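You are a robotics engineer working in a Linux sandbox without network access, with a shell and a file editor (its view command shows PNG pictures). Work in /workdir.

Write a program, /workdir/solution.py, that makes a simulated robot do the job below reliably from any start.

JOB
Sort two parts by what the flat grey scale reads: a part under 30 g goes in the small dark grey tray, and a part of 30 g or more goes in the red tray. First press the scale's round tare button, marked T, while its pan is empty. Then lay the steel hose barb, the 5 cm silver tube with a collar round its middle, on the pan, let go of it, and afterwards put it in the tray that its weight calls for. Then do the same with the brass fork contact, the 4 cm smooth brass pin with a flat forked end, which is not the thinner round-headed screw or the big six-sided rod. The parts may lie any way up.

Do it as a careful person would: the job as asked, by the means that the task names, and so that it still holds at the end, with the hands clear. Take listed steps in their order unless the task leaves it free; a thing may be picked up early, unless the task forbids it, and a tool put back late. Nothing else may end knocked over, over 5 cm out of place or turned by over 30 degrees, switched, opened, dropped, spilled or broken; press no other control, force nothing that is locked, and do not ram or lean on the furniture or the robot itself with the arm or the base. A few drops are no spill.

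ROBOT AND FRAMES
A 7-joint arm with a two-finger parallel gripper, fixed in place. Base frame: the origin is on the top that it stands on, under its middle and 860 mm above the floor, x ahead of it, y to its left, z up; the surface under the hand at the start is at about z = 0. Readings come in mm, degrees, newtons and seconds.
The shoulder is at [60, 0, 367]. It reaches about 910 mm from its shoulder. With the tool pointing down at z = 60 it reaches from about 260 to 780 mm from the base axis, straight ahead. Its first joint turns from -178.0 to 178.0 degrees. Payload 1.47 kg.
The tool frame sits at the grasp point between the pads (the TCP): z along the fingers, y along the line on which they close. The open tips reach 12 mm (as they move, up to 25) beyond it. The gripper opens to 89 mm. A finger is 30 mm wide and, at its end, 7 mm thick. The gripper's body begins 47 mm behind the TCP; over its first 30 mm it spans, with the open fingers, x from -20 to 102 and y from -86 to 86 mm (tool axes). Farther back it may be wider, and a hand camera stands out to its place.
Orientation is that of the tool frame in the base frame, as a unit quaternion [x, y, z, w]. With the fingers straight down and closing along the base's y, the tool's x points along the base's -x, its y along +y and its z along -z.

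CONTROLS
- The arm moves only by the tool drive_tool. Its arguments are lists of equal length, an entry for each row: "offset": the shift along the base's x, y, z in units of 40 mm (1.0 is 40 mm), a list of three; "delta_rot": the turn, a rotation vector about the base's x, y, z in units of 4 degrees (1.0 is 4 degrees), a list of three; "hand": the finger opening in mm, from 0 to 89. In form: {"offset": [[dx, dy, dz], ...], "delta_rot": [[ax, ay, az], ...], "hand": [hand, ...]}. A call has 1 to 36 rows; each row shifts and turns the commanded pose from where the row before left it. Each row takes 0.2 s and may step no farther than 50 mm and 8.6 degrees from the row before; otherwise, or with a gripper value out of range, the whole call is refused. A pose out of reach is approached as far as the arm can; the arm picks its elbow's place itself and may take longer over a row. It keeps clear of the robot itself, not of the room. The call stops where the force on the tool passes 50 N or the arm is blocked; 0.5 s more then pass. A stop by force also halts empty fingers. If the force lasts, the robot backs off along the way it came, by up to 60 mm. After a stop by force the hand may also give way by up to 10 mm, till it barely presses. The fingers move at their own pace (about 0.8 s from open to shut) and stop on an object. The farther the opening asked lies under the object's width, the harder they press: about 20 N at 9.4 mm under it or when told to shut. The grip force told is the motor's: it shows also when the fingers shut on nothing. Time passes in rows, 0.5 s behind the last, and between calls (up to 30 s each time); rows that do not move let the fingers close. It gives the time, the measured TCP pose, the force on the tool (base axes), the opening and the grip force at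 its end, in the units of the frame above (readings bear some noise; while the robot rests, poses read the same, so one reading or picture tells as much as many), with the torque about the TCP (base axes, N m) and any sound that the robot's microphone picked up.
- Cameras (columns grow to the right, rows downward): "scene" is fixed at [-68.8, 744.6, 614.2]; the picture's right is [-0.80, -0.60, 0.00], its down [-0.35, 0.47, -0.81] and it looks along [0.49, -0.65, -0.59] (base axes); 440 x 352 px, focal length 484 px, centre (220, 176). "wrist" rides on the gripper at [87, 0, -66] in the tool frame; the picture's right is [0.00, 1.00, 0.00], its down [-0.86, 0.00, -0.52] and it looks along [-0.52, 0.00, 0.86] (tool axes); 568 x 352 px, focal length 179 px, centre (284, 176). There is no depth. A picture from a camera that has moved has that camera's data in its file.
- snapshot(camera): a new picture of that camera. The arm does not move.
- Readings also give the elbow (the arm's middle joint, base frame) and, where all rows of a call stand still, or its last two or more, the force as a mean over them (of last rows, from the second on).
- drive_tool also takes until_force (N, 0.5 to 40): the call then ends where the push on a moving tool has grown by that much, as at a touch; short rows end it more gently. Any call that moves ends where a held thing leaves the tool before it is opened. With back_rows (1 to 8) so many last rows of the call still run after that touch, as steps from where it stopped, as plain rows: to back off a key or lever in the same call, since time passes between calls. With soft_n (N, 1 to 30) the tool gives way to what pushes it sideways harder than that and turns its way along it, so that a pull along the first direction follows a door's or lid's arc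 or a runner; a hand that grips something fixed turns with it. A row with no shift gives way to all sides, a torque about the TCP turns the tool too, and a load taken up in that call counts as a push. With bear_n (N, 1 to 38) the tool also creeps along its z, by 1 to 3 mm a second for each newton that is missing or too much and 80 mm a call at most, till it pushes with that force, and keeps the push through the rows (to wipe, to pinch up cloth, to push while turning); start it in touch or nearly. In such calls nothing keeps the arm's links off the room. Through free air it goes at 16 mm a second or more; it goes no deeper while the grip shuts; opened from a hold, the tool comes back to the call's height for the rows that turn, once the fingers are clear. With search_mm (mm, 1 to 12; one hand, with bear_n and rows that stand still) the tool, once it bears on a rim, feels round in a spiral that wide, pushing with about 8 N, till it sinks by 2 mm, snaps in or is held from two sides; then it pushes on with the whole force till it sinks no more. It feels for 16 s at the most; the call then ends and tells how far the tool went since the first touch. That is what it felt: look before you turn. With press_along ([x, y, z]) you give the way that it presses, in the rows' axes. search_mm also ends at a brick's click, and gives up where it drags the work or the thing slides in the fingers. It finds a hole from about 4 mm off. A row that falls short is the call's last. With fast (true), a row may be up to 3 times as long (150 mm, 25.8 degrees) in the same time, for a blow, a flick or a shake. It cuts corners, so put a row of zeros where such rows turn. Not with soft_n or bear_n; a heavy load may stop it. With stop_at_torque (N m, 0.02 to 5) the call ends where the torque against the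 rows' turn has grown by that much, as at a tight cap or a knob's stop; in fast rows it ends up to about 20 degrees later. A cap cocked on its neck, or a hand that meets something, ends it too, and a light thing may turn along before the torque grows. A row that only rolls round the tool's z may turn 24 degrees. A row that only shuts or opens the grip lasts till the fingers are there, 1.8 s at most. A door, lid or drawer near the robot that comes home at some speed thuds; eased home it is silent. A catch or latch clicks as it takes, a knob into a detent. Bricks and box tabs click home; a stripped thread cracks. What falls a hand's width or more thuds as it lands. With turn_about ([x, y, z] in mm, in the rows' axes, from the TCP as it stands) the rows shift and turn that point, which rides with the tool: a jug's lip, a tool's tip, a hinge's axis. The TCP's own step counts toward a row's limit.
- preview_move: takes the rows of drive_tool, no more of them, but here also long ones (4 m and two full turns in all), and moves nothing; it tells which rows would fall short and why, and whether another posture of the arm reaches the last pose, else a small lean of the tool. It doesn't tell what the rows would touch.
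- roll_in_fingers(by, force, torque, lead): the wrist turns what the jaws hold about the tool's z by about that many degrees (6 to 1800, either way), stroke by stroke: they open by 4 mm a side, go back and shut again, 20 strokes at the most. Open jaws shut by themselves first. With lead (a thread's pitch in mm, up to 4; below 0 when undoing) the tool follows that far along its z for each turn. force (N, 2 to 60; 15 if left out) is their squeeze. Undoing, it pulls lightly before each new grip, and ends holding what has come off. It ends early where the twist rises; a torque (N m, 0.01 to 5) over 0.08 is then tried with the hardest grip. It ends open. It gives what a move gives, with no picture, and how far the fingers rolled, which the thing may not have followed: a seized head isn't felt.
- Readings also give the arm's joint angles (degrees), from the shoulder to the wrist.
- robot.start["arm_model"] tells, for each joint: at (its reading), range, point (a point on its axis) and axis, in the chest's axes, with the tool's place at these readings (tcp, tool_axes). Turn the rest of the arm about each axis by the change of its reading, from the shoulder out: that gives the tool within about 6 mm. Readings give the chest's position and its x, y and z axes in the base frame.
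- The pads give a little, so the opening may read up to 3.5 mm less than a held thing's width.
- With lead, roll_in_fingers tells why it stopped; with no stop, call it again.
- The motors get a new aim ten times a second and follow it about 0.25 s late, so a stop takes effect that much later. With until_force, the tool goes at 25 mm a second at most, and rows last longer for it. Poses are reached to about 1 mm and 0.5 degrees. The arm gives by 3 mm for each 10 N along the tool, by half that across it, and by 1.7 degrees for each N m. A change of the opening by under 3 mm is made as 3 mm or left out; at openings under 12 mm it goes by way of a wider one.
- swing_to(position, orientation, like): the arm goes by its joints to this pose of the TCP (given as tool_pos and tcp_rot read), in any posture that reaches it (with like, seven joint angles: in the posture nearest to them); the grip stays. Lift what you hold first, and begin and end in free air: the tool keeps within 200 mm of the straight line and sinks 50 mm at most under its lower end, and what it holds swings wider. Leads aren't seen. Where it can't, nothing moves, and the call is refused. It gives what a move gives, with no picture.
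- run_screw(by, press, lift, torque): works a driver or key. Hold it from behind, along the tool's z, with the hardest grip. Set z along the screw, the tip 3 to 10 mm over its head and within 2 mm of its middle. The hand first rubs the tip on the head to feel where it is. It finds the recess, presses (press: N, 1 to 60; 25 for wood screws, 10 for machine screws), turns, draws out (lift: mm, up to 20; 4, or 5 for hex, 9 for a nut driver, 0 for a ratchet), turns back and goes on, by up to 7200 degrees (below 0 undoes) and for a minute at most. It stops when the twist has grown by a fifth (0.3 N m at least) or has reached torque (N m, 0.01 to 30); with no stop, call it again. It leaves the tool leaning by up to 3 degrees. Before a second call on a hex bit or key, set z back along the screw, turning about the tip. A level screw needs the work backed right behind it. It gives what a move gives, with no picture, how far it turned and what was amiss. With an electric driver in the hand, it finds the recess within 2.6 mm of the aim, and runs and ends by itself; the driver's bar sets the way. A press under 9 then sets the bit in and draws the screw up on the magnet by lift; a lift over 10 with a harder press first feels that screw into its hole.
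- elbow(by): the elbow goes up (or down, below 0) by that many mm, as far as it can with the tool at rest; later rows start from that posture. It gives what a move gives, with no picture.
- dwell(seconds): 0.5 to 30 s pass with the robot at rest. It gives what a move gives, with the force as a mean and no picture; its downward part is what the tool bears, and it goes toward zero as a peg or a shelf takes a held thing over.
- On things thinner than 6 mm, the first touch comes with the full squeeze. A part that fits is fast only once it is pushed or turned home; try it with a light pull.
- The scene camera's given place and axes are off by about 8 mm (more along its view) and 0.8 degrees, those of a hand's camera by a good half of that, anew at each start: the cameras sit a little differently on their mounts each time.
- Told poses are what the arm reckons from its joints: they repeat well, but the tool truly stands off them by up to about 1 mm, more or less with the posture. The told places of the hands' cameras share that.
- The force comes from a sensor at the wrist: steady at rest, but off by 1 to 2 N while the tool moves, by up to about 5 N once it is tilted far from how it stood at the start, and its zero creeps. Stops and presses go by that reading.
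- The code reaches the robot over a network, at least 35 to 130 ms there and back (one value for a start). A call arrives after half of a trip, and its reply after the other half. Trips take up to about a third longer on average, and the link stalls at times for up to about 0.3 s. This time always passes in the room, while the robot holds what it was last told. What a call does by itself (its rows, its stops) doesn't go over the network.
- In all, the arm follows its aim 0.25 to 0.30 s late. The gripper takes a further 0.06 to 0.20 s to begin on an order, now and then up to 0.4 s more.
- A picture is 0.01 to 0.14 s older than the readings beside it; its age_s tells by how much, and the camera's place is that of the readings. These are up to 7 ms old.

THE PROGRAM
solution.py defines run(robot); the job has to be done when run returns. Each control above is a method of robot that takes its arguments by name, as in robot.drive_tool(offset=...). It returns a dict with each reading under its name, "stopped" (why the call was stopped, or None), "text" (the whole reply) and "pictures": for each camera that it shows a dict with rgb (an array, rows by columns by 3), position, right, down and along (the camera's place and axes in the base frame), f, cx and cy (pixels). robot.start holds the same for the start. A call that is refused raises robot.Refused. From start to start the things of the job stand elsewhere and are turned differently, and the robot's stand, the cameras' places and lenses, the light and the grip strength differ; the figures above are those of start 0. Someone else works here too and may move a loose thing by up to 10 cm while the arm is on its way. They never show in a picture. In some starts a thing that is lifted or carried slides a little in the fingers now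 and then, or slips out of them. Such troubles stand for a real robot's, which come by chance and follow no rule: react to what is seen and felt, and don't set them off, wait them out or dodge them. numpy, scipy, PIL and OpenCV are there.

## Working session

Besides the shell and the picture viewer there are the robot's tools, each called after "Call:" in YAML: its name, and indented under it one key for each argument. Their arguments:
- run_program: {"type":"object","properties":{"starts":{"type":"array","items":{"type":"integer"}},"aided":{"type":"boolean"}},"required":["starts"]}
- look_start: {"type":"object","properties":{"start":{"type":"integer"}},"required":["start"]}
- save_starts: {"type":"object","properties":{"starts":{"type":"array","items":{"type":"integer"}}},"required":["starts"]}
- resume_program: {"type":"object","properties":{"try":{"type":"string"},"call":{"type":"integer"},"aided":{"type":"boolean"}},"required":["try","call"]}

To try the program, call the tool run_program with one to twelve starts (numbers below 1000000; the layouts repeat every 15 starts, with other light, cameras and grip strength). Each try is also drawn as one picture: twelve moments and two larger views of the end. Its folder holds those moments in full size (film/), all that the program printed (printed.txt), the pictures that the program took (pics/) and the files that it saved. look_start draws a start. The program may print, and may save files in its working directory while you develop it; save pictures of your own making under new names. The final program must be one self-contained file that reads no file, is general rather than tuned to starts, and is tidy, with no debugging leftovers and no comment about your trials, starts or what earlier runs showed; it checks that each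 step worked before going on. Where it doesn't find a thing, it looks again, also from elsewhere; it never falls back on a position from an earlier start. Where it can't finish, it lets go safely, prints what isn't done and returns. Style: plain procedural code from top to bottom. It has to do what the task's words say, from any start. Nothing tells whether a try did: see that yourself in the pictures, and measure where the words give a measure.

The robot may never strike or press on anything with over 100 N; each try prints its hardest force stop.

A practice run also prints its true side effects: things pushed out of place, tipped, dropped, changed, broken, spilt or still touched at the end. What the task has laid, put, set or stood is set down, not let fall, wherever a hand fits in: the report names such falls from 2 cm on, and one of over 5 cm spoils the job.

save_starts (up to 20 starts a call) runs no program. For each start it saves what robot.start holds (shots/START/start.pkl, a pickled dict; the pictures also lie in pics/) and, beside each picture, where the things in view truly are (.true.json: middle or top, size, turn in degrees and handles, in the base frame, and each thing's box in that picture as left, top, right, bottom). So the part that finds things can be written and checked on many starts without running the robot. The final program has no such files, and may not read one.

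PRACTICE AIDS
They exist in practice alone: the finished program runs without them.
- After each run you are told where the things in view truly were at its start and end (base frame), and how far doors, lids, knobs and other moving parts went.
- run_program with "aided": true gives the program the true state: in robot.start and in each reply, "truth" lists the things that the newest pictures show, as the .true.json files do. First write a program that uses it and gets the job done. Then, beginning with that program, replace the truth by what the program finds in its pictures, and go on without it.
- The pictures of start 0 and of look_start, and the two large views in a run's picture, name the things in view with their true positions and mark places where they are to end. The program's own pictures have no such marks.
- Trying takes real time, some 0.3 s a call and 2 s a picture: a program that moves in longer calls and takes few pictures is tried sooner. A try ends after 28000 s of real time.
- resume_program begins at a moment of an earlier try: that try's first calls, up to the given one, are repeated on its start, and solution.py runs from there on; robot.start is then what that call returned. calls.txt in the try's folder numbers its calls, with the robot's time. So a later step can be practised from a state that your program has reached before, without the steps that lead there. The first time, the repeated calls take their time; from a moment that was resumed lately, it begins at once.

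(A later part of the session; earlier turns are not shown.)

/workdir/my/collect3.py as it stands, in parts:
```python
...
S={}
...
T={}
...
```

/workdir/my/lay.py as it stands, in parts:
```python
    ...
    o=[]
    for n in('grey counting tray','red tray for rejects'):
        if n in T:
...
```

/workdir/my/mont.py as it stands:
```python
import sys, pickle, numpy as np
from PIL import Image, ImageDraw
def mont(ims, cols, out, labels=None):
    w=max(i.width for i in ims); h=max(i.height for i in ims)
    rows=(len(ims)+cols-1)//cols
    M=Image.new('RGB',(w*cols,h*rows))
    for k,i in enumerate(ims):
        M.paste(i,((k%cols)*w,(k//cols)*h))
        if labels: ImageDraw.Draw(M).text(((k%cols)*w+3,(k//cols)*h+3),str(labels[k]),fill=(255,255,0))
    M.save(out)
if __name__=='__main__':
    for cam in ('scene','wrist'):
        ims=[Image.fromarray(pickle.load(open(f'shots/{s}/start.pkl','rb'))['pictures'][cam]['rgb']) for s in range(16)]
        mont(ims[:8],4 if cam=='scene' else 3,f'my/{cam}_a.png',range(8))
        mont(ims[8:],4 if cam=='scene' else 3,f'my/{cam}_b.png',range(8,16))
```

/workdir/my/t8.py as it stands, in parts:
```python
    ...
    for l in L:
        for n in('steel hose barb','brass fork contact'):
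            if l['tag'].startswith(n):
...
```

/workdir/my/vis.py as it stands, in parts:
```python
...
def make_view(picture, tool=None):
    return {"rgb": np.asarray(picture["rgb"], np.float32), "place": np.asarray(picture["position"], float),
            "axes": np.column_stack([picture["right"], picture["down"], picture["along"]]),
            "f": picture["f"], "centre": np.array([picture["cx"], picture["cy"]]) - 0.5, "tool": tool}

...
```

View /workdir/my/v.png

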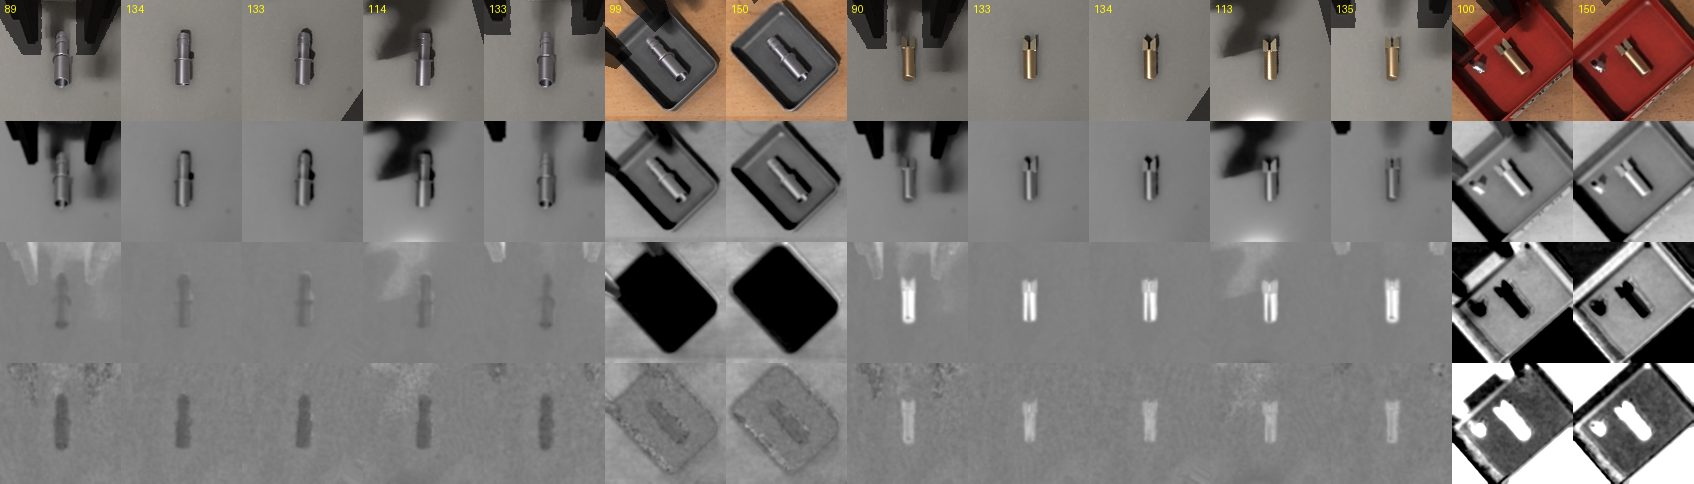

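```bash
cd /workdir/my
cat > p1.py <<'E'
"""Tare the scale, weigh two small parts on it and lay each in the tray that its weight calls for."""
import cv2
import numpy as np
from scipy import ndimage, optimize
from scipy.spatial import cKDTree
from scipy.spatial.transform import Rotation

# Lengths are in mm, angles in degrees. A thing's yaw is the heading of its length.
LIMIT_GRAMS = 30
BOXES = {"scale": (220, 170, 18), "grey tray": (90, 70, 18), "red tray": (110, 85, 22)}
PARTS = {"hose barb": (51, 13, 18), "fork contact": (40, 11, 12)}
FLOORS = {"bench": 0, "scale": 18, "grey tray": 4, "red tray": 4}
# Places on the scale, whose yaw points away from its display.
PAN, DISPLAY, BUTTON = (18, 0), (-86, 0), (-86, -55)
# How the metals' colours differ from the grey of the scale.
TINTS = {"hose barb": (-0.05, -0.28), "fork contact": (0.45, 0.36)}

state = {}
things = {}


# Geometry

def heading(degrees):
    return np.stack([np.cos(np.radians(degrees)), np.sin(np.radians(degrees))], -1)


def bearing(xy):
    return np.degrees(np.arctan2(xy[1], xy[0]))


def wrap(degrees, period=360):
    return (degrees + period / 2) % period - period / 2


def ramp(value, zero, one):
    return np.clip((value - zero) / (one - zero), 0, 1)


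def spot_on(thing, offset):
    return thing["xy"] + np.asarray(offset) @ heading(thing["yaw"] + np.array([0, 90]))


def outside(points, xy, yaw, size):
    """How far points lie outside a rectangle; below zero inside it."""
    return (np.abs((points - xy) @ heading(yaw + np.array([0, 90])).T) - np.array(size[:2]) / 2).max(-1)


def make_grid(xy, half_x, half_y, cell, yaw=0.0):
    steps = [cell * np.arange(-round(half / cell), round(half / cell) + 1) for half in (half_x, half_y)]
    return spot_on({"xy": np.asarray(xy), "yaw": yaw}, np.stack(np.meshgrid(*steps), -1))


def at_height(xy, z):
    return np.concatenate([xy, np.full(np.shape(xy)[:-1] + (1,), float(z))], -1)


def tip_reach(opening):
    return 24.9 - 0.0027 * (opening - 20.0) ** 2


# Pictures

def camera_pose(view, mount=None):
    mount = state["mount"] if mount is None else mount
    turn = Rotation.from_rotvec(mount[3:], degrees=True).as_matrix()
    return view["place"] + view["axes"] @ mount[:3], view["axes"] @ turn


def project(view, points):
    place, axes = camera_pose(view)
    local = (points - place) @ axes
    return np.clip(view["f"] * local[..., :2] / np.maximum(local[..., 2:], 1e-3) + view["centre"], -9999, 9999)


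def on_plane(view, pixels, z, mount=None):
    place, axes = camera_pose(view, mount)
    flat = (pixels - view["centre"]) / view["f"]
    rays = np.concatenate([flat, np.ones_like(flat[..., :1])], -1) @ axes.T
    return place[:2] + rays[..., :2] * (z - place[2]) / rays[..., 2:]


def covered(view, corners):
    """The pixels that a convex body with these corners covers."""
    mask = np.zeros(view["rgb"].shape[:2], np.uint8)
    return cv2.fillConvexPoly(mask, cv2.convexHull(np.round(project(view, corners)).astype(np.int32)), 1) > 0


def make_view(picture, position, axes, opening, holding):
    """A wrist picture with its camera's data and the mask of what the hand leaves in sight."""
    view = {"rgb": np.asarray(picture["rgb"], np.float32), "place": np.asarray(picture["position"], float),
            "axes": np.column_stack([picture["right"], picture["down"], picture["along"]]),
            "f": picture["f"], "centre": np.array([picture["cx"], picture["cy"]]) - 0.5}
    half, tip = opening / 2, tip_reach(opening)
    slabs = [(38, [(-70, -46), (70, -46), (-70, -60), (70, -60)])]
    if holding:
        slabs.append((32, [(-half, tip), (half, tip), (-half, tip - 18), (half, tip - 18)]))
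    for side in (-1, 1):
        slabs.append((16, np.array([(half - 1, tip + 1), (half + 8, tip + 1), (half + 14, -12), (half - 1, -40)]) * (side, 1)))
        slabs.append((19, np.array([(half, tip - 34), (half + 18, tip - 34), (half * 0.6 + 62, -46), (5, -46)]) * (side, 1)))
    hand = [covered(view, np.array([(x, y, z) for y, z in outline for x in (-deep, deep)]) @ axes.T + position)
            for deep, outline in slabs]
    view["shown"] = ~ndimage.maximum_filter(np.any(hand, 0), 7)
    return view


def top_view(view, grid, z, shown=True):
    """The picture laid onto a level grid at height z, and which cells it shows."""
    pixels = project(view, at_height(grid, z)).astype(np.float32)
    seen = cv2.remap((view["shown"] & shown).astype(np.uint8), pixels, None, cv2.INTER_NEAREST) > 0
    return cv2.remap(view["rgb"], pixels, None, cv2.INTER_LINEAR, borderMode=cv2.BORDER_REPLICATE), seen


def lightness(rgb):
    return np.log(rgb + 6).mean(-1)


def tint(rgb):
    """Warmth (red over blue) and greenness (green over both), which shadows hardly change."""
    r, g, b = np.moveaxis(np.log(rgb + 6), -1, 0)
    return np.stack([r - b, 4 * (2 * g - r - b)], -1)


def is_wood(rgb):
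    colour = tint(rgb)
    return (colour[..., 0] > 0.35) & (np.abs(colour[..., 1] + 0.1) < 0.8)


def calibrate(views, centre):
    """Find how the camera sits on its mount, so that the bench's grain agrees between views."""
    grid = make_grid(centre, 420, 420, 2)
    maps = []
    for view in views:
        rgb, seen = top_view(view, grid, 0)
        light = lightness(rgb)
        grain = np.clip(cv2.GaussianBlur(light, (0, 0), 0.8) - cv2.GaussianBlur(light, (0, 0), 4), -0.04, 0.04)
        good = seen & is_wood(cv2.blur(rgb, (3, 3)))
        maps.append((grain * good, cv2.blur(good.astype(np.float32), (33, 33)) > 0.97))
    pairs = []
    for i, j in zip(*np.triu_indices(len(views), 1)):
        first, second = [], []
        for row, col in np.argwhere((maps[i][1] & maps[j][1])[32:-32:12, 32:-32:12]) * 12 + 32:
            match = cv2.matchTemplate(maps[j][0][row - 28:row + 29, col - 28:col + 29],
                                      maps[i][0][row - 16:row + 17, col - 16:col + 17], cv2.TM_CCOEFF_NORMED)
            r, c = np.unravel_index(match.argmax(), match.shape)
            if match[r, c] > 0.45 and 0 < r < 24 and 0 < c < 24:
                shift = [k - 12 + (a - b) / (2 * (a + b - 2 * m) - 1e-9)
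                         for k, (a, m, b) in ((c, match[r, c - 1:c + 2]), (r, match[r - 1:r + 2, c]))]
                first.append([*grid[row, col], 0])
                second.append([*(grid[row, col] + 2 * np.array(shift)), 0])
        if first:
            pairs.append((views[i], project(views[i], np.array(first)), views[j], project(views[j], np.array(second))))

    def gaps(mount):
        apart = [(on_plane(a, p, 0, mount) - on_plane(b, q, 0, mount)).ravel() for a, p, b, q in pairs]
        return np.concatenate(apart + [mount / (5, 5, 5, 0.5, 0.5, 0.5)])

    for soft in (4, 1):
        state["mount"] = optimize.least_squares(gaps, state["mount"], loss="cauchy", f_scale=soft).x


def edge_points(view, neighbours):
    """The edges that a view shows, placed in space by their shift in views taken beside it."""
    def mean(image):
        return cv2.blur(image, (7, 7))

    own, *others = [cv2.GaussianBlur(lightness(v["rgb"]), (0, 0), 0.8) - 4.5 for v in [view] + neighbours]
    size, shown = own.shape[::-1], view["shown"].astype(np.float32)
    own_mean = mean(own)
    own_spread = mean(own * own) - own_mean ** 2
    corners = np.array([[100, 50], [400, 50], [400, 200], [100, 200]], np.float32)
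    top = view["place"][2]
    levels = top - 1 / np.linspace(1 / (top + 150), 1 / 130, 80)
    scores = np.zeros((len(levels),) + own.shape, np.float32)
    for score, z in zip(scores, levels):
        spots = at_height(on_plane(view, corners, z), z)
        for neighbour, other in zip(neighbours, others):
            warp = cv2.getPerspectiveTransform(project(neighbour, spots).astype(np.float32), corners)
            moved = cv2.warpPerspective(other, warp, size)
            moved_mean = mean(moved)
            spread = np.abs(own_spread * (mean(moved * moved) - moved_mean ** 2))
            both = mean(shown * cv2.warpPerspective(shown, warp, size)) > 0.99
            score += both * (mean(own * moved) - own_mean * moved_mean) / (np.sqrt(spread) + 1e-4) / len(neighbours)
    best = scores.argmax(0)
    rival = np.where(np.abs(np.arange(len(levels))[:, None, None] - best) > 4, scores, 0).max(0)
    slope = np.hypot(*np.gradient(own))
    good = (scores.max(0) > np.maximum(0.88, rival + 0.06)) & (slope > 0.6 * ndimage.maximum_filter(slope, 7))
    rows, cols = np.nonzero(good & (best < len(levels) - 1))
    z = levels[best[rows, cols]]
    return np.column_stack([on_plane(view, np.column_stack([cols, rows]), z[:, None]), z])


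def map_obstacles(points, views):
    """Columns under all raised points, less those through which another view sees the bench."""
    points = points[(points[:, 2] > 30) & (np.hypot(points[:, 0], points[:, 1]) < 1000)]
    seen_through = np.zeros(len(points))
    for view in views:
        bare = ndimage.minimum_filter(is_wood(view["rgb"]) & view["shown"], 5)
        seen_through += ndimage.map_coordinates(bare.astype(float), project(view, points).T[::-1], order=0)
    points = points[seen_through < 2]
    points = points[cKDTree(points).query(points, 7)[0][:, -1] < 14]
    cells = {(x, y, level) for x, y, z in np.round(points / 8).astype(int) for level in range(z + 1)}
    return cKDTree(8.0 * np.array(list(cells) + [(0, 0, 0)]))


# Finding things

def best_rectangle(signs, seen, grid, size, rim, yaws):
    """The rectangle with the most signs inside it and the fewest in a rim round it."""
    cell = np.linalg.norm(grid[0, 1] - grid[0, 0])
    reach = round((np.hypot(*size[:2]) / 2 + rim) / cell)
    layers = [(signs * seen).astype(np.float32), seen.astype(np.float32)]
    best = {"score": -9}
    for yaw in yaws:
        out = outside(make_grid((0, 0), reach * cell, reach * cell, cell), 0, yaw, size)
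        inner = ramp(out, cell / 2, -cell / 2) * ramp(out, -3 * rim, -2 * rim)
        outer = ramp(out, -cell / 2, cell / 2) * ramp(out, rim + cell / 2, rim - cell / 2)
        (inside, inside_seen), (around, around_seen) = [
            [cv2.matchTemplate(layer, (mask / mask.sum()).astype(np.float32), cv2.TM_CCORR) for layer in layers]
            for mask in (inner, outer)]
        score = inside / np.maximum(inside_seen, 0.6) - (around + 0.02) / (around_seen + 0.02)
        row, col = np.unravel_index(score.argmax(), score.shape)
        if score[row, col] > best["score"]:
            best = {"score": score[row, col], "xy": grid[row + reach, col + reach], "yaw": yaw}
    return best


def search(views, signs_of, size, rim, near, span):
    """Fit a rectangle within span of a place, first roughly and then finely."""
    found, yaws = {"xy": near}, np.arange(0, 180, 10)
    for cell, span in ((rim / 3, span), (rim / 6, 0.7 * rim)):
        half = span + np.hypot(*size[:2]) / 2 + rim
        grid = make_grid(found["xy"], half, half, cell)
        signs, seen = np.array([signs_of(view, grid) for view in views]).swapaxes(0, 1)
        found = best_rectangle((signs * seen).sum(0) / np.maximum(seen.sum(0), 1), seen.any(0), grid, size, rim, yaws)
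        yaws = found["yaw"] + np.arange(-8, 9)
    return found


def box_signs(view, grid, name):
    """Cells that have the box's colour both at its foot and at its top, and the cells in sight."""
    wood = view["rgb"][is_wood(view["rgb"]) & view["shown"]]
    bright = np.percentile(lightness(wood), 75) if len(wood) else 5.0
    layers = []
    for z in (0, BOXES[name][2]):
        rgb, seen = top_view(view, grid, z)
        warmth, green = np.moveaxis(tint(rgb), -1, 0)
        if name == "red tray":
            signs = ramp(green, -0.8, -2.2) * ramp(warmth, 0.2, 0.5)
        else:
            signs = ramp(warmth, 0.55, 0.3) * ramp(np.abs(green), 1.2, 0.7) * ramp(warmth, -0.5, -0.3)
        if name == "grey tray":
            signs *= ramp(lightness(rgb) - bright, 0.2, -0.1)
        layers.append((signs, seen))
    return np.min(layers, 0)


def find_box(views, name, near, span):
    found = search(views, lambda view, grid: box_signs(view, grid, name), BOXES[name], 10, near, span)
    if name == "scale":
        green = []
        for turn in (0, 180):
            patch = make_grid(spot_on(dict(found, yaw=found["yaw"] + turn), DISPLAY), 9, 26, 2, found["yaw"])
            shots = [top_view(view, patch, FLOORS[name]) for view in views]
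            green.append(max(np.median(tint(rgb)[..., 1] * seen) for rgb, seen in shots))
        found["yaw"] += 180 * (green[1] > green[0])
    return found


def box_corners(name, grow, heights):
    flat = spot_on(things[name], np.array([(1, 1), (1, -1), (-1, -1), (-1, 1)]) * (np.array(BOXES[name][:2]) / 2 + grow))
    return np.concatenate([at_height(flat, z) for z in heights])


def floor_pixels(view, floor):
    """The pixels that show the bare bench, the scale's top or the inside of a tray."""
    if floor == "bench":
        return ~np.any([covered(view, box_corners(name, 2, (0, size[2]))) for name, size in BOXES.items()], 0)
    return covered(view, box_corners(floor, -5, [BOXES[floor][2]]))


def part_signs(view, grid, name, floor):
    """Cells whose colour is nearer to the part's metal than that of their surroundings."""
    cell = np.linalg.norm(grid[0, 1] - grid[0, 0])
    rgb, seen = top_view(view, grid, FLOORS[floor] + PARTS[name][2] / 2 - 1, floor_pixels(view, floor))
    if not seen.any():
        return np.zeros((2,) + seen.shape)
    rgb = cv2.GaussianBlur(rgb, (0, 0), 1.2 / cell)
    filled = np.where(seen[..., None], rgb, np.median(rgb[seen], 0)).astype(np.uint8)
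    ground = cv2.medianBlur(filled, 2 * round(28 / cell) + 1).astype(np.float32)
    metal = state["grey"] + TINTS[name]
    apart = np.maximum(np.linalg.norm(tint(ground) - metal, axis=-1), 0.25)
    signs = ramp(np.linalg.norm(tint(rgb) - metal, axis=-1) / apart, 1.0, 0.35)
    return signs * (is_wood(ground) | (floor != "bench")), seen


def find_part(views, name, near, span):
    finds = []
    for floor in FLOORS:
        centre, reach = near, span
        if floor != "bench":
            box = things[floor]
            if outside(near, box["xy"], box["yaw"], BOXES[floor]) > span:
                continue
            if span > BOXES[floor][0] / 2:
                centre, reach = box["xy"], BOXES[floor][0] / 2
        found = search(views, lambda view, grid: part_signs(view, grid, name, floor), PARTS[name], 6, centre, reach)
        finds.append(dict(found, floor=floor))
    return max(finds, key=lambda found: found["score"])
E
cat > data.py <<'E'
import pickle,glob,sys,time,numpy as np
sys.path.insert(0,'/workdir/my')
from scipy.spatial.transform import Rotation
from PIL import Image
from mont import mont
np.set_printoptions(precision=2,suppress=True,linewidth=170)
RUNS=sorted(glob.glob('/workdir/runs/00[5-9]_start*'))
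NAMES={'scale':'parts scale','grey tray':'grey counting tray','red tray':'red tray for rejects','hose barb':'steel hose barb','fork contact':'brass fork contact'}
def load(run,V):
    L=[l for l in pickle.load(open(run+'/log.pkl','rb')) ]; T={}
    V.state['mount']=np.zeros(6)
    for l in L:
        for t in l.get('truth') or []: T[t['name']]=t
        l['T']=dict(T)
        if l['pic']['f']<300: l['view']=V.make_view(l['pic'],np.array(l['pos']),Rotation.from_quat(l['rot']).as_matrix(),l['width'],l['tag'].startswith(('held','over')))
    return [l for l in L if 'view' in l]
def im(a,s=1):
    i=Image.fromarray(np.clip(a,0,255).astype('u1')); return i.resize((int(i.width*s),int(i.height*s)),Image.BICUBIC) if s!=1 else i
E
cat > t9.py <<'E'
from data import *
import p1 as V
def err(f,l,n):
    t=l['T'][NAMES[n]]; y=t['yaw']+(90 if n=='scale' else 0)
    return '%s %.2f d%.1f y%.0f %s|'%(n[:4],f['score'],np.linalg.norm(f['xy']-t['centre'][:2]),V.wrap(f['yaw']-y,360 if n=='scale' else 180),f.get('floor','')[:5])
for run in RUNS:
    L=load(run,V); S=[l for l in L if l['tag'] in('first','survey')]; vs=[l['view'] for l in S]
    if not S: continue
    c=500*V.heading(35); t0=time.time()
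    o=[err(V.find_box(vs[:1],n,c,400),S[-1],n) for n in('scale','red tray')]
    V.calibrate(vs,c);V.calibrate(vs,c)
    for n in V.BOXES: V.things[n]=V.find_box(vs,n,c,400); o.append(err(V.things[n],S[-1],n))
    g=V.make_grid(V.spot_on(V.things['scale'],V.PAN),50,50,4)
    V.state['grey']=np.median([np.median(V.tint(V.top_view(v,g,18)[0]),(0,1)) for v in vs],0)
    for n in V.PARTS: o.append(err(V.find_part(vs,n,c,350),S[-1],n))
    print(run[-11:],V.state['grey'],*o,'%.1fs'%(time.time()-t0))
    pickle.dump((V.state,V.things),open(run+'/st.pkl','wb'))
    o=[]
    for l in L:
        for k,n in(('scale','scale'),('reject tray','red tray'),('count tray','grey tray'),('over pan','scale'),('over count','grey tray'),('over reject','red tray')):
            if l['tag'].startswith(k): o.append(err(V.find_box([l['view']],n,V.things[n]['xy']+20,110),l,n))
        for n in V.PARTS:
            if l['tag'].startswith(NAMES[n]): o.append(err(V.find_part([l['view']],n,np.array(l['T'][NAMES[n]]['centre'][:2])+20,120),l,n))
    print('   ',*o)
E
time python3 t9.py
```

```text
/005_start1 [0.13 0.25] scal 0.72 d9.5 y0 | red  0.58 d5.5 y-1 | scal 0.67 d2.4 y0 | grey 0.63 d0.2 y0 | red  0.76 d1.8 y0 | hose 0.44 d331.3 y5 bench| fork 0.49 d443.5 y-8 bench| 3.0s
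    scal 0.76 d2.4 y0 | scal 0.88 d2.4 y0 | hose 0.71 d1.4 y0 bench| hose 0.70 d2.0 y0 bench| hose 0.67 d1.4 y2 bench| hose 0.70 d4.5 y0 bench| fork 0.44 d1.0 y0 bench| fork 0.48 d1.4 y2 bench| fork 0.49 d1.0 y12 bench| fork 0.47 d3.0 y8 bench| red  0.87 d0.9 y0 | red  0.88 d0.9 y0 | grey 0.83 d0.2 y0 | grey 0.86 d0.2 y0 |
006_start11 [ 0.06 -0.08] scal 0.65 d8.1 y0 | red  0.76 d8.8 y0 | scal 0.59 d1.4 y0 | grey 0.74 d2.7 y0 | red  0.84 d4.1 y0 | hose 0.45 d2.6 y0 bench| fork 0.47 d2.7 y1 bench| 2.8s
    scal 0.74 d1.2 y0 | scal 0.81 d1.2 y0 | hose 0.68 d1.4 y0 bench| hose 0.70 d0.0 y0 bench| hose 0.65 d0.0 y2 bench| hose 0.69 d3.6 y0 bench| fork 0.60 d2.2 y0 bench| fork 0.57 d1.4 y-1 bench| fork 0.64 d1.0 y3 bench| fork 0.56 d1.4 y1 bench| red  0.87 d1.7 y0 | red  0.88 d1.7 y0 | grey 0.85 d1.7 y0 | grey 0.87 d0.6 y0 |
006_start13 [0.05 0.12] scal 0.66 d3.5 y0 | red  0.84 d4.9 y0 | scal 0.58 d0.7 y0 | grey 0.63 d1.6 y1 | red  0.85 d3.6 y0 | hose 0.49 d332.9 y5 bench| fork 0.41 d1.6 y5 bench| 2.7s
    scal 0.71 d0.7 y0 | scal 0.81 d2.4 y0 | hose 0.70 d1.0 y0 bench| hose 0.70 d1.0 y0 bench| hose 0.66 d1.0 y3 bench| hose 0.53 d7.3 y-76 bench| fork 0.45 d2.2 y7 bench| fork 0.41 d1.0 y0 bench| fork 0.49 d2.2 y9 bench| fork 0.53 d3.6 y0 bench| red  0.90 d1.5 y0 | red  0.88 d1.5 y0 | grey 0.78 d1.6 y1 | grey 0.90 d2.1 y1 |
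006_start15 [0.16 0.15] scal 0.72 d3.0 y0 | red  0.88 d2.2 y0 | scal 0.71 d0.7 y0 | grey 0.65 d3.6 y0 | red  0.87 d2.9 y0 | hose 0.51 d3.5 y0 bench| fork 0.49 d443.0 y-11 bench| 2.9s
    scal 0.78 d0.7 y0 | scal 0.84 d0.7 y0 | hose 0.70 d2.2 y0 bench| hose 0.70 d2.0 y0 bench| hose 0.66 d2.0 y2 bench| hose 0.71 d5.0 y0 bench| fork 0.57 d1.4 y-1 bench| fork 0.49 d2.8 y8 bench| fork 0.53 d2.2 y7 bench| fork 0.50 d3.6 y0 bench| red  0.90 d2.9 y0 | red  0.90 d0.6 y0 | grey 0.80 d0.6 y0 | grey 0.89 d0.6 y0 |
/006_start3 [0.06 0.1 ] scal 0.59 d2.8 y0 | red  0.57 d1.8 y0 | scal 0.66 d2.1 y0 | grey 0.80 d0.2 y1 | red  0.76 d2.0 y0 | hose 0.44 d332.1 y3 bench| fork 0.49 d0.9 y3 bench| 3.0s
    scal 0.71 d2.6 y0 | scal 0.83 d3.8 y0 | hose 0.64 d2.2 y2 bench| hose 0.65 d2.2 y0 bench| hose 0.65 d1.0 y3 bench| hose 0.66 d4.5 y2 bench| fork 0.45 d1.0 y0 bench| fork 0.48 d0.0 y5 bench| fork 0.51 d0.0 y5 bench| fork 0.41 d2.2 y-3 bench| red  0.89 d1.1 y0 | red  0.88 d1.1 y0 | grey 0.86 d1.8 y1 | grey 0.89 d2.3 y0 |
/006_start4 [0.   0.23] scal 0.42 d2.5 y0 | red  0.83 d2.7 y0 | scal 0.46 d1.7 y0 | grey 0.72 d1.9 y1 | red  0.82 d2.7 y0 | hose 0.46 d2.6 y0 bench| fork 0.42 d3.1 y10 bench| 2.9s
    scal 0.67 d1.2 y0 | scal 0.75 d1.2 y0 | hose 0.71 d1.0 y0 bench| hose 0.70 d0.0 y0 bench| hose 0.66 d0.0 y2 bench| hose 0.71 d5.0 y0 bench| fork 0.58 d1.4 y0 bench| fork 0.49 d1.4 y0 bench| fork 0.57 d0.0 y3 bench| fork 0.58 d215.2 y34 red t| red  0.88 d2.7 y0 | red  0.86 d2.7 y0 | grey 0.85 d0.6 y0 | grey 0.90 d1.1 y0 |
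/006_start7 [0.07 0.03] scal 0.76 d6.1 y0 | red  0.80 d5.9 y0 | scal 0.54 d1.4 y0 | grey 0.70 d5.7 y0 | red  0.85 d3.9 y0 | hose 0.60 d2.0 y-2 bench| fork 0.48 d3.7 y-1 bench| 3.0s
    scal 0.73 d1.4 y0 | scal 0.82 d1.2 y0 | hose 0.71 d3.2 y0 bench| hose 0.71 d3.2 y0 bench| hose 0.65 d2.2 y3 bench| hose 0.71 d3.2 y0 bench| fork 0.59 d3.2 y0 bench| fork 0.60 d3.0 y0 bench| fork 0.63 d2.0 y1 bench| fork 0.57 d2.0 y0 bench| red  0.91 d3.0 y0 | red  0.87 d1.5 y0 | grey 0.88 d2.3 y0 | grey 0.90 d2.3 y0 |
/008_start7 [0.07 0.03] scal 0.76 d6.1 y0 | red  0.80 d5.9 y0 | scal 0.54 d1.4 y0 | grey 0.71 d5.7 y0 | red  0.85 d3.9 y0 | hose 0.61 d2.0 y-2 bench| fork 0.45 d3.6 y1 bench| 2.9s
    scal 0.93 d13.1 y0 | hose 0.80 d1.3 y0 scale| hose 0.74 d2.3 y1 scale| hose 0.78 d2.3 y2 scale| hose 0.79 d0.5 y2 scale| hose 0.75 d1.3 y1 scale| grey 0.66 d1.3 y-4 | hose 0.45 d128.8 y63 red t| hose 0.38 d127.1 y60 red t| scal 0.93 d13.1 y0 | fork 0.78 d1.3 y1 scale| fork 0.74 d2.3 y1 scale| fork 0.72 d2.7 y1 scale| fork 0.69 d0.6 y1 scale| fork 0.76 d1.4 y0 scale| red  0.86 d6.0 y-1 | fork 0.68 d2.5 y1 red t| fork 0.69 d2.0 y1 red t|
009_start12 [0.04 0.04] scal 0.33 d470.2 y-91 | red  0.88 d4.3 y-1 | scal 0.48 d1.4 y0 | grey 0.59 d3.2 y0 | red  0.87 d2.8 y0 | hose 0.43 d1.8 y-3 bench| fork 0.48 d1.8 y5 bench| 2.4s
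   
009_start16 [0.12 0.08] scal 0.64 d7.0 y0 | red  0.85 d9.0 y0 | scal 0.68 d1.7 y0 | grey 0.67 d3.2 y0 | red  0.88 d1.8 y0 | hose 0.37 d335.3 y5 bench| fork 0.45 d3.8 y1 bench| 2.5s
   
/009_start9 [-0.02  0.01] scal 0.36 d466.3 y-179 | red  0.89 d3.2 y0 | scal 0.35 d3.0 y0 | grey 0.68 d1.6 y-1 | red  0.88 d2.2 y0 | hose 0.44 d335.1 y3 bench| fork 0.48 d1.8 y1 bench| 2.3s
   
real	0m43.730s
user	0m46.515s
sys	0m0.464s
```

```bash
cd /workdir/my; cat > t10.py <<'E'
from data import *
import p1 as V
ims=[]
for run in sys.argv[1:]:
    run='/workdir/runs/'+run
    L=load(run,V); vs=[l['view'] for l in L if l['tag'] in('first','survey')]
    a,b=pickle.load(open(run+'/st.pkl','rb')); V.state.update(a); V.things.update(b)
    g=V.make_grid(500*V.heading(35),400,400,2)
    sh=[V.top_view(v,g,8) for v in vs]
    ims.append(im(sum(r*s[...,None] for r,s in sh)/np.maximum(sum(s*1. for r,s in sh),1)[...,None]))
    for f in(lambda v:V.box_signs(v,g,'scale'),lambda v:V.part_signs(v,g,'hose barb','bench'),lambda v:V.part_signs(v,g,'fork contact','bench')):
        s,k=np.array([f(v) for v in vs]).swapaxes(0,1); ims.append(im(255*(s*k).sum(0)/np.maximum(k.sum(0),1)))
    w=vs[0]['rgb'][V.is_wood(vs[0]['rgb'])]; print(np.median(V.tint(w),0),V.state['grey'])
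mont(ims,4,'v.png')
E
python3 t10.py 009_start9 005_start1
```

```text
[0.57 0.06] [-0.02  0.01]
[0.7 0.3] [0.13 0.25]
```

View /workdir/my/v.png

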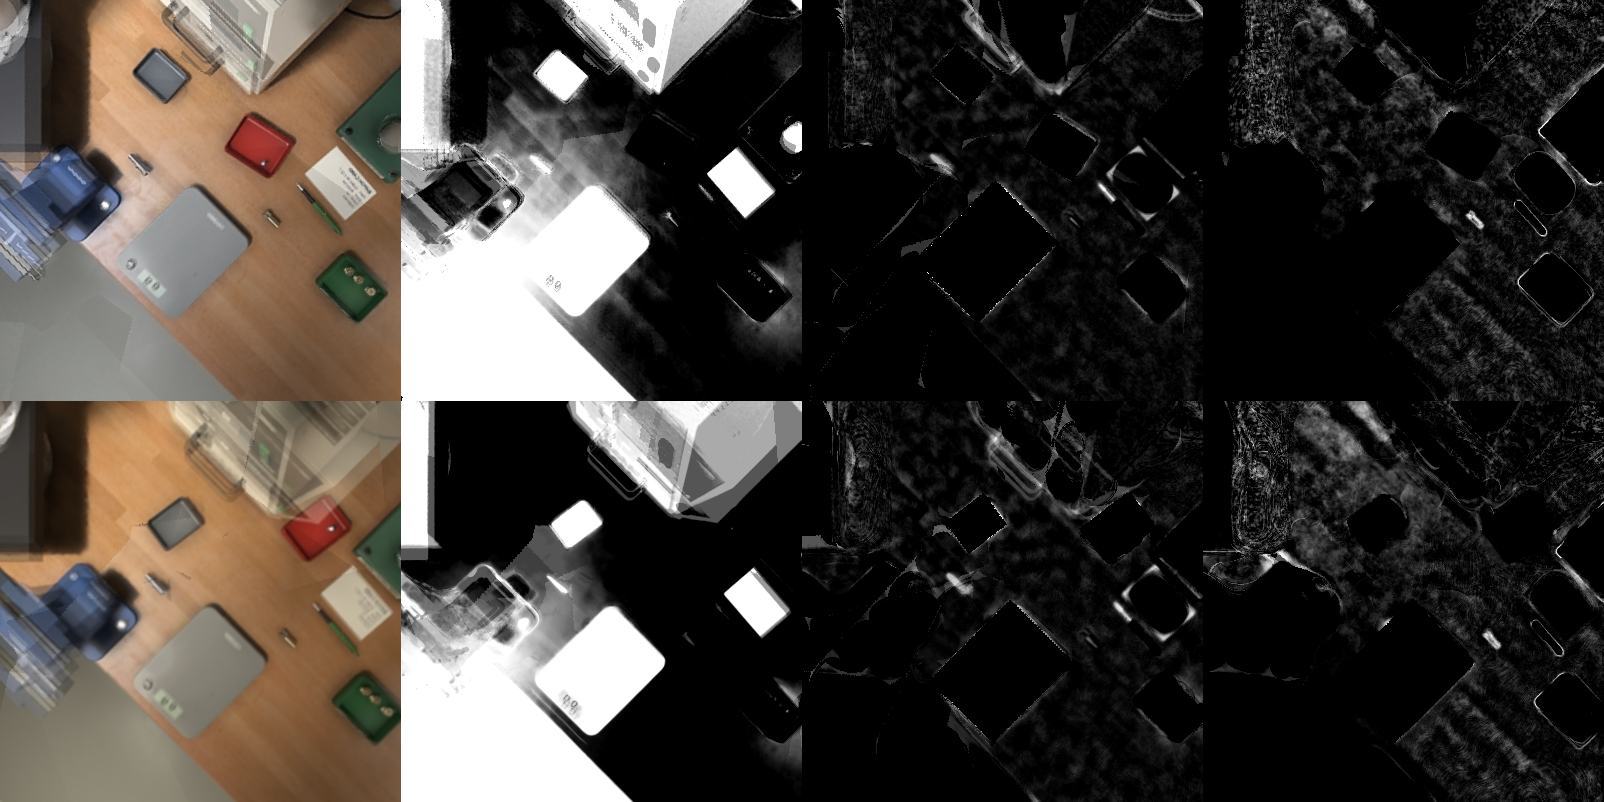

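```bash
cd /workdir/my; python3 - <<'E'
s=open('p1.py').read()
a=s.index('# Finding things')
s=s[:a]+'''# Finding things

def best_rectangle(signs, seen, grid, size, rim, yaws):
    """The rectangle with the most signs all along its inside and the fewest in a rim round it."""
    cell = np.linalg.norm(grid[0, 1] - grid[0, 0])
    reach = round((np.hypot(*size[:2]) / 2 + rim) / cell)
    local, centres = make_grid((0, 0), reach * cell, reach * cell, cell), grid[reach:-reach, reach:-reach]
    layers = [(signs * seen).astype(np.float32), seen.astype(np.float32)]
    best = {"score": -9}
    for yaw in yaws:
        out = outside(local, 0, yaw, size)
        inner = ramp(out, cell / 2, -cell / 2) * ramp(out, -3 * rim, -2 * rim)
        outer = ramp(out, -cell / 2, cell / 2) * ramp(out, rim + cell / 2, rim - cell / 2)
        ends = [inner * ramp(side * local @ heading(yaw), 0.1 * size[0], 0.3 * size[0]) for side in (-1, 1)]
        (around, around_seen), *insides = [
            [cv2.matchTemplate(layer, (mask / mask.sum()).astype(np.float32), cv2.TM_CCORR) for layer in layers]
            for mask in [outer, inner] + ends * (size[0] < 60)]
        insides = [total / np.maximum(share, 0.6) for total, share in insides]
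        score = (insides[0] + np.min(insides, 0)) / 2 - (around + 0.02) / (around_seen + 0.02)
        row, col = np.unravel_index(score.argmax(), score.shape)
        if score[row, col] > best["score"]:
            best = {"score": score[row, col], "xy": centres[row, col], "yaw": yaw}
    return best


def search(views, signs_of, size, rim, near, span):
    """Fit a rectangle within span of a place, first roughly and then finely."""
    found, yaws = {"xy": near}, np.arange(0, 180, 10)
    for cell, span in ((rim / 3, span), (rim / 6, 0.7 * rim)):
        half = span + np.hypot(*size[:2]) / 2 + rim
        grid = make_grid(found["xy"], half, half, cell)
        signs, seen = np.array([signs_of(view, grid) for view in views]).swapaxes(0, 1)
        mean = (signs * seen).sum(0) / np.maximum(seen.sum(0), min(len(views), 2))
        found = best_rectangle(mean, seen.any(0), grid, size, rim, yaws)
        yaws = found["yaw"] + np.arange(-8, 9)
    return found


def box_signs(view, grid, name):
    """Cells that have the box's colour both at its foot and at its top, and the cells in sight."""
    layers = []
    for z in (0, BOXES[name][2]):
        rgb, seen = top_view(view, grid, z)
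        warmth, green = np.moveaxis(tint(rgb) - state["grey"], -1, 0)
        if name == "red tray":
            signs = ramp(green, -0.8, -2.2) * ramp(warmth, 0.1, 0.4)
        else:
            signs = ramp(warmth, 0.35, 0.1) * ramp(np.abs(green), 1.3, 0.9) * ramp(warmth, -0.5, -0.3)
        if name == "grey tray":
            signs *= ramp(lightness(rgb) - state["light"], 0.3, 0.0)
        layers.append((signs, seen))
    return np.min(layers, 0)


def find_box(views, name, near, span):
    found = search(views, lambda view, grid: box_signs(view, grid, name), BOXES[name], 10, near, span)
    if name == "scale":
        green = []
        for turn in (0, 180):
            patch = make_grid(spot_on(dict(found, yaw=found["yaw"] + turn), DISPLAY), 9, 26, 2, found["yaw"])
            shots = [top_view(view, patch, FLOORS[name]) for view in views]
            green.append(max(np.median((tint(rgb) - state["grey"])[..., 1] * seen) for rgb, seen in shots))
        found["yaw"] += 180 * (green[1] > green[0])
    return found


def box_corners(name, grow, heights):
    flat = spot_on(things[name], np.array([(1, 1), (1, -1), (-1, -1), (-1, 1)]) * (np.array(BOXES[name][:2]) / 2 + grow))
    return np.concatenate([at_height(flat, z) for z in heights])


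def floor_pixels(view, floor):
    """The pixels that show the bare bench, the scale's top or the inside of a tray."""
    if floor == "bench":
        return ~np.any([covered(view, box_corners(name, 3, (0, size[2]))) for name, size in BOXES.items()], 0)
    return np.all([covered(view, box_corners(floor, -4, [z])) for z in (FLOORS[floor] + 4, BOXES[floor][2])], 0)


def part_signs(view, grid, name, floor):
    """Cells whose colour lies toward the part's metal from that of the floor round them."""
    def near_mean(values, weights):
        sums = cv2.blur(np.dstack([values * weights[..., None], weights]).astype(np.float32), (wide, wide))
        return sums[..., :-1] / np.maximum(sums[..., -1:], 1e-3)

    cell = np.linalg.norm(grid[0, 1] - grid[0, 0])
    wide = round(70 / cell)
    rgb, seen = top_view(view, grid, FLOORS[floor] + PARTS[name][2] / 2 - 1, floor_pixels(view, floor))
    if not seen.any():
        return np.zeros((2,) + seen.shape)
    rgb = cv2.GaussianBlur(rgb, (0, 0), 1.0 / cell)
    colour, metal = tint(rgb) - state["grey"], np.array(TINTS[name])
    if floor == "bench":
        plain = seen & (colour[..., 0] > 0.22) & (np.abs(colour[..., 1] + 0.2) < 0.7)
    else:
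        plain = seen & (np.linalg.norm(colour - np.median(colour[seen], 0), axis=-1) < 0.8)
    ground = near_mean(colour, plain)
    toward = metal - ground
    signs = ramp(((colour - ground) * toward).sum(-1) / np.maximum((toward ** 2).sum(-1), 0.05), 0.15, 0.65)
    if (name, floor) == ("hose barb", "grey tray"):
        light = lightness(rgb) * seen
        signs = ramp(ndimage.maximum_filter(light, round(6 / cell)) - np.median(light[seen]), 0.2, 0.5)
    signs *= ramp(np.linalg.norm(colour - metal, axis=-1), 1.3, 0.9) * ramp(near_mean(plain, seen[..., None][..., 0])[..., 0] if 0 else cv2.blur(plain*1.0,(wide,wide))/np.maximum(cv2.blur(seen*1.0,(wide,wide)),1e-3), 0.4, 0.65)
    for spot in state["ruled out"]:
        signs *= np.linalg.norm(grid - spot, axis=-1) > 30
    return signs, seen


def find_part(views, name, near, span):
    finds = []
    for floor in FLOORS:
        centre, reach = near, span
        if floor != "bench":
            box = things[floor]
            if outside(near, box["xy"], box["yaw"], BOXES[floor]) > span:
                continue
            if span > BOXES[floor][0] / 2:
                centre, reach = box["xy"], BOXES[floor][0] / 2
        found = search(views, lambda view, grid: part_signs(view, grid, name, floor), PARTS[name], 6, centre, reach)
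        finds.append(dict(found, floor=floor))
    return max(finds, key=lambda found: found["score"])
'''
open('p1.py','w').write(s)
E
cat > t9.py <<'E'
from data import *
import p1 as V
def err(f,l,n):
    t=l['T'][NAMES[n]]; y=t['yaw']+(90 if n=='scale' else 0)
    return '%s %.2f d%.0f y%.0f%s|'%(n[:2],f['score'],np.linalg.norm(f['xy']-t['centre'][:2]),V.wrap(f['yaw']-y,360 if n=='scale' else 180),f.get('floor','b')[:1].strip('b'))
def part(vs,l,n,c,span):
    V.state['ruled out']=[]; f=V.find_part(vs,n,c,span)
    V.state['ruled out']=[l['T'][NAMES[n]]['centre'][:2]]; g=V.find_part(vs,n,c,span)
    return err(f,l,n)[:-1]+'(%.2f%s)|'%(g['score'],g['floor'][0].strip('b'))
for run in RUNS:
    L=load(run,V); S=[l for l in L if l['tag'] in('first','survey')]; vs=[l['view'] for l in S]
    if not S: continue
    c=500*V.heading(35); t0=time.time()
    w=vs[0]['rgb'][V.is_wood(vs[0]['rgb'])&vs[0]['shown']]; V.state['grey']=np.median(V.tint(w),0)-(0.58,0.05); V.state['light']=np.percentile(V.lightness(w),75); g0=V.state['grey']
    o=[err(V.find_box(vs[:1],n,c,400),S[-1],n) for n in('scale','red tray')]
    V.calibrate(vs,c);V.calibrate(vs,c)
    for n in V.BOXES: V.things[n]=V.find_box(vs,n,c,400); o.append(err(V.things[n],S[-1],n))
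    g=V.make_grid(V.spot_on(V.things['scale'],V.PAN),50,50,4)
    V.state['grey']=np.median([np.median(V.tint(V.top_view(v,g,18)[0]),(0,1)) for v in vs],0)
    for n in V.PARTS: o.append(part(vs,S[-1],n,c,350))
    print(run[-11:],V.state['grey']-g0,*o,'%.1fs'%(time.time()-t0))
    pickle.dump((V.state,V.things),open(run+'/st.pkl','wb'))
    o=[]
    for l in L:
        for k,n in(('scale','scale'),('reject tray','red tray'),('count tray','grey tray'),('over pan','scale'),('over count','grey tray'),('over reject','red tray')):
            if l['tag'].startswith(k): o.append(err(V.find_box([l['view']],n,V.things[n]['xy']+20,110),l,n))
        for n in V.PARTS:
            if l['tag'].startswith(NAMES[n]): o.append(part([l['view']],l,n,np.array(l['T'][NAMES[n]]['centre'][:2])+20,120))
    print('   ',*o)
E
time python3 t9.py
```

```text
/005_start1 [0.01 0.01] sc 0.84 d9 y0| re 0.59 d8 y-2| sc 0.77 d2 y0| gr 0.68 d2 y0| re 0.78 d2 y0| ho 0.44 d4 y0(0.37s)| fo 0.62 d2 y5(0.31)| 4.5s
    sc 0.80 d2 y0| sc 0.89 d2 y0| ho 0.78 d1 y0(0.18)| ho 0.80 d1 y0(0.42)| ho 0.74 d1 y2(0.48)| ho 0.74 d2 y0(0.19)| fo 0.72 d1 y0(0.18)| fo 0.65 d1 y1(0.26)| fo 0.68 d1 y1(0.31)| fo 0.60 d1 y-1(0.29)| re 0.88 d1 y0| re 0.89 d1 y0| gr 0.80 d0 y0| gr 0.81 d0 y0|
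006_start11 [-0.02 -0.01] sc 0.78 d10 y0| re 0.75 d10 y0| sc 0.74 d1 y0| gr 0.81 d3 y-1| re 0.83 d4 y0| ho 0.57 d3 y0(0.38)| fo 0.68 d2 y1(0.30)| 4.4s
    sc 0.83 d1 y0| sc 0.87 d1 y0| ho 0.77 d1 y0(0.63)| ho 0.76 d1 y0(0.39)| ho 0.70 d0 y3(0.41)| ho 0.74 d3 y0(0.43g)| fo 0.77 d1 y0(0.18)| fo 0.77 d1 y0(0.28)| fo 0.79 d1 y0(0.34)| fo 0.75 d0 y0(0.27)| re 0.87 d2 y0| re 0.88 d2 y0| gr 0.84 d2 y-1| gr 0.82 d1 y-1|
006_start13 [-0.03 -0.01] sc 0.83 d5 y0| re 0.85 d5 y-1| sc 0.75 d1 y0| gr 0.67 d2 y1| re 0.85 d4 y0| ho 0.61 d3 y0(0.40)| fo 0.63 d2 y3(0.28)| 4.1s
    sc 0.80 d2 y0| sc 0.87 d2 y0| ho 0.79 d1 y0(0.16)| ho 0.78 d1 y0(0.38)| ho 0.70 d1 y2(0.46g)| ho 0.75 d2 y-86(0.17)| fo 0.63 d1 y5(0.22)| fo 0.69 d1 y-1(0.19)| fo 0.66 d3 y0(0.22)| fo 0.75 d1 y0(0.28)| re 0.90 d2 y0| re 0.89 d2 y0| gr 0.67 d2 y1| gr 0.63 d2 y1|
006_start15 [-0.    0.01] sc 0.76 d3 y0| re 0.89 d2 y0| sc 0.75 d1 y0| gr 0.65 d4 y0| re 0.88 d3 y0| ho 0.60 d4 y0(0.38s)| fo 0.67 d1 y0(0.28)| 4.3s
    sc 0.80 d1 y0| sc 0.86 d1 y0| ho 0.80 d2 y0(0.29)| ho 0.79 d1 y0(0.38)| ho 0.72 d2 y2(0.44)| ho 0.76 d1 y0(0.18)| fo 0.77 d1 y-1(0.17)| fo 0.75 d1 y0(0.28)| fo 0.75 d1 y0(0.20)| fo 0.74 d1 y-3(0.24)| re 0.90 d3 y0| re 0.90 d1 y0| gr 0.62 d2 y0| gr 0.77 d2 y0|
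/006_start3 [-0.01 -0.02] sc 0.77 d4 y0| re 0.63 d2 y0| sc 0.80 d3 y0| gr 0.76 d0 y1| re 0.79 d2 y0| ho 0.37 d244 y0s(0.37s)| fo 0.69 d1 y1(0.28)| 4.2s
    sc 0.78 d3 y0| sc 0.84 d4 y0| ho 0.78 d2 y0(0.16)| ho 0.78 d1 y0(0.45)| ho 0.71 d1 y3(0.52)| ho 0.73 d1 y2(0.20r)| fo 0.71 d1 y2(0.17)| fo 0.73 d1 y0(0.31)| fo 0.75 d0 y0(0.36)| fo 0.71 d1 y-3(0.30)| re 0.89 d1 y0| re 0.89 d1 y0| gr 0.84 d2 y1| gr 0.84 d2 y1|
/006_start4 [-0.03  0.01] sc 0.67 d4 y0| re 0.85 d3 y0| sc 0.72 d1 y0| gr 0.66 d2 y1| re 0.85 d3 y0| ho 0.55 d2 y0(0.39s)| fo 0.63 d2 y3(0.29)| 4.4s
    sc 0.82 d1 y0| sc 0.86 d1 y0| ho 0.79 d1 y0(0.44)| ho 0.78 d1 y0(0.37)| ho 0.75 d1 y2(0.39)| ho 0.76 d1 y0(0.18)| fo 0.74 d1 y1(0.22)| fo 0.70 d1 y-1(0.31)| fo 0.74 d0 y0(0.49)| fo 0.64 d2 y-1(0.25)| re 0.89 d3 y0| re 0.88 d3 y0| gr 0.66 d1 y1| gr 0.78 d1 y1|
/006_start7 [-0.    0.02] sc 0.87 d4 y0| re 0.80 d6 y0| sc 0.72 d1 y0| gr 0.66 d6 y0| re 0.85 d4 y0| ho 0.70 d4 y-2(0.40s)| fo 0.69 d3 y1(0.30)| 4.4s
    sc 0.81 d1 y0| sc 0.86 d1 y0| ho 0.78 d3 y1(0.41)| ho 0.80 d3 y0(0.42)| ho 0.73 d2 y4(0.46)| ho 0.75 d4 y0(0.39g)| fo 0.78 d3 y1(0.21)| fo 0.79 d3 y1(0.25)| fo 0.80 d2 y0(0.31)| fo 0.76 d3 y1(0.27)| re 0.91 d3 y0| re 0.88 d2 y0| gr 0.65 d2 y0| gr 0.65 d3 y0|
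/008_start7 [-0.    0.02] sc 0.87 d4 y0| re 0.80 d6 y0| sc 0.72 d1 y0| gr 0.67 d6 y0| re 0.85 d4 y0| ho 0.70 d3 y-2(0.41s)| fo 0.68 d3 y3(0.28)| 4.4s
    sc 0.91 d13 y0| ho 0.82 d2 y0s(0.14s)| ho 0.80 d2 y2s(0.02s)| ho 0.81 d2 y2s(0.17s)| ho 0.82 d1 y3s(0.18s)| ho 0.81 d2 y2s(0.35s)| gr 0.70 d4 y0| ho 0.68 d4 y-2g(0.27)| ho 0.65 d3 y1g(0.22)| sc 0.92 d13 y0| fo 0.83 d2 y0s(0.11)| fo 0.79 d2 y0s(0.11)| fo 0.76 d2 y0s(0.12)| fo 0.70 d2 y1s(0.08)| fo 0.83 d2 y1s(0.10s)| re 0.86 d6 y-1| fo 0.75 d3 y2r(0.27)| fo 0.68 d3 y2r(0.29)|
009_start12 [-0.01  0.01] sc 0.53 d7 y-1| re 0.88 d4 y-1| sc 0.68 d1 y0| gr 0.59 d3 y0| re 0.87 d3 y0| ho 0.49 d3 y-2(0.35s)| fo 0.61 d2 y5(0.28)| 3.8s
   
009_start16 [-0.01  0.  ] sc 0.70 d7 y0| re 0.86 d9 y0| sc 0.75 d1 y0| gr 0.54 d3 y0| re 0.88 d2 y0| ho 0.45 d3 y0(0.32)| fo 0.69 d3 y1(0.28)| 3.8s
   
/009_start9 [-0.02 -0.  ] sc 0.54 d6 y0| re 0.89 d3 y0| sc 0.67 d1 y0| gr 0.54 d3 y0| re 0.88 d2 y0| ho 0.47 d1 y-2(0.34)| fo 0.67 d2 y1(0.26)| 3.7s
   
real	1m19.899s
user	1m22.856s
sys	0m0.456s
```

```bash
cd /workdir/my; cat > t11.py <<'E'
from data import *
import p1 as V
ims=[];lab=[];ims2=[]
for run in RUNS:
    L=load(run,V); S=[l for l in L if l['tag'] in('first','survey')]
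    if not S: continue
    a,b=pickle.load(open(run+'/st.pkl','rb')); V.state.update(a); V.things.update(b)
    jobs=[([l['view'] for l in S],S[-1],'hose barb',500*V.heading(35),350)]+[([l['view']],l,n,np.array(l['T'][NAMES[n]]['centre'][:2])+20,120) for l in L for n in V.PARTS if l['tag'].startswith(NAMES[n])]
    for vs,l,n,c,sp in jobs:
        V.state['ruled out']=[l['T'][NAMES[n]]['centre'][:2]]; g=V.find_part(vs,n,c,sp)
        if g['score']>0.385:
            gr=V.make_grid(g['xy'],60,60,1,g['yaw']); rgb,seen=V.top_view(vs[0],gr,V.FLOORS[g['floor']]+8); s,k=V.part_signs(vs[0],gr,n,g['floor'])
            ims.append(im(np.concatenate([rgb,np.where(k[...,None]>0,255*s[...,None],[0,0,90])],0))); lab.append('%s %s %.2f %d'%(run[-2:],n[:2],g['score'],len(vs)))
mont(ims,13,'v.png',lab)
E
python3 t11.py
```

```text
(no output)
```

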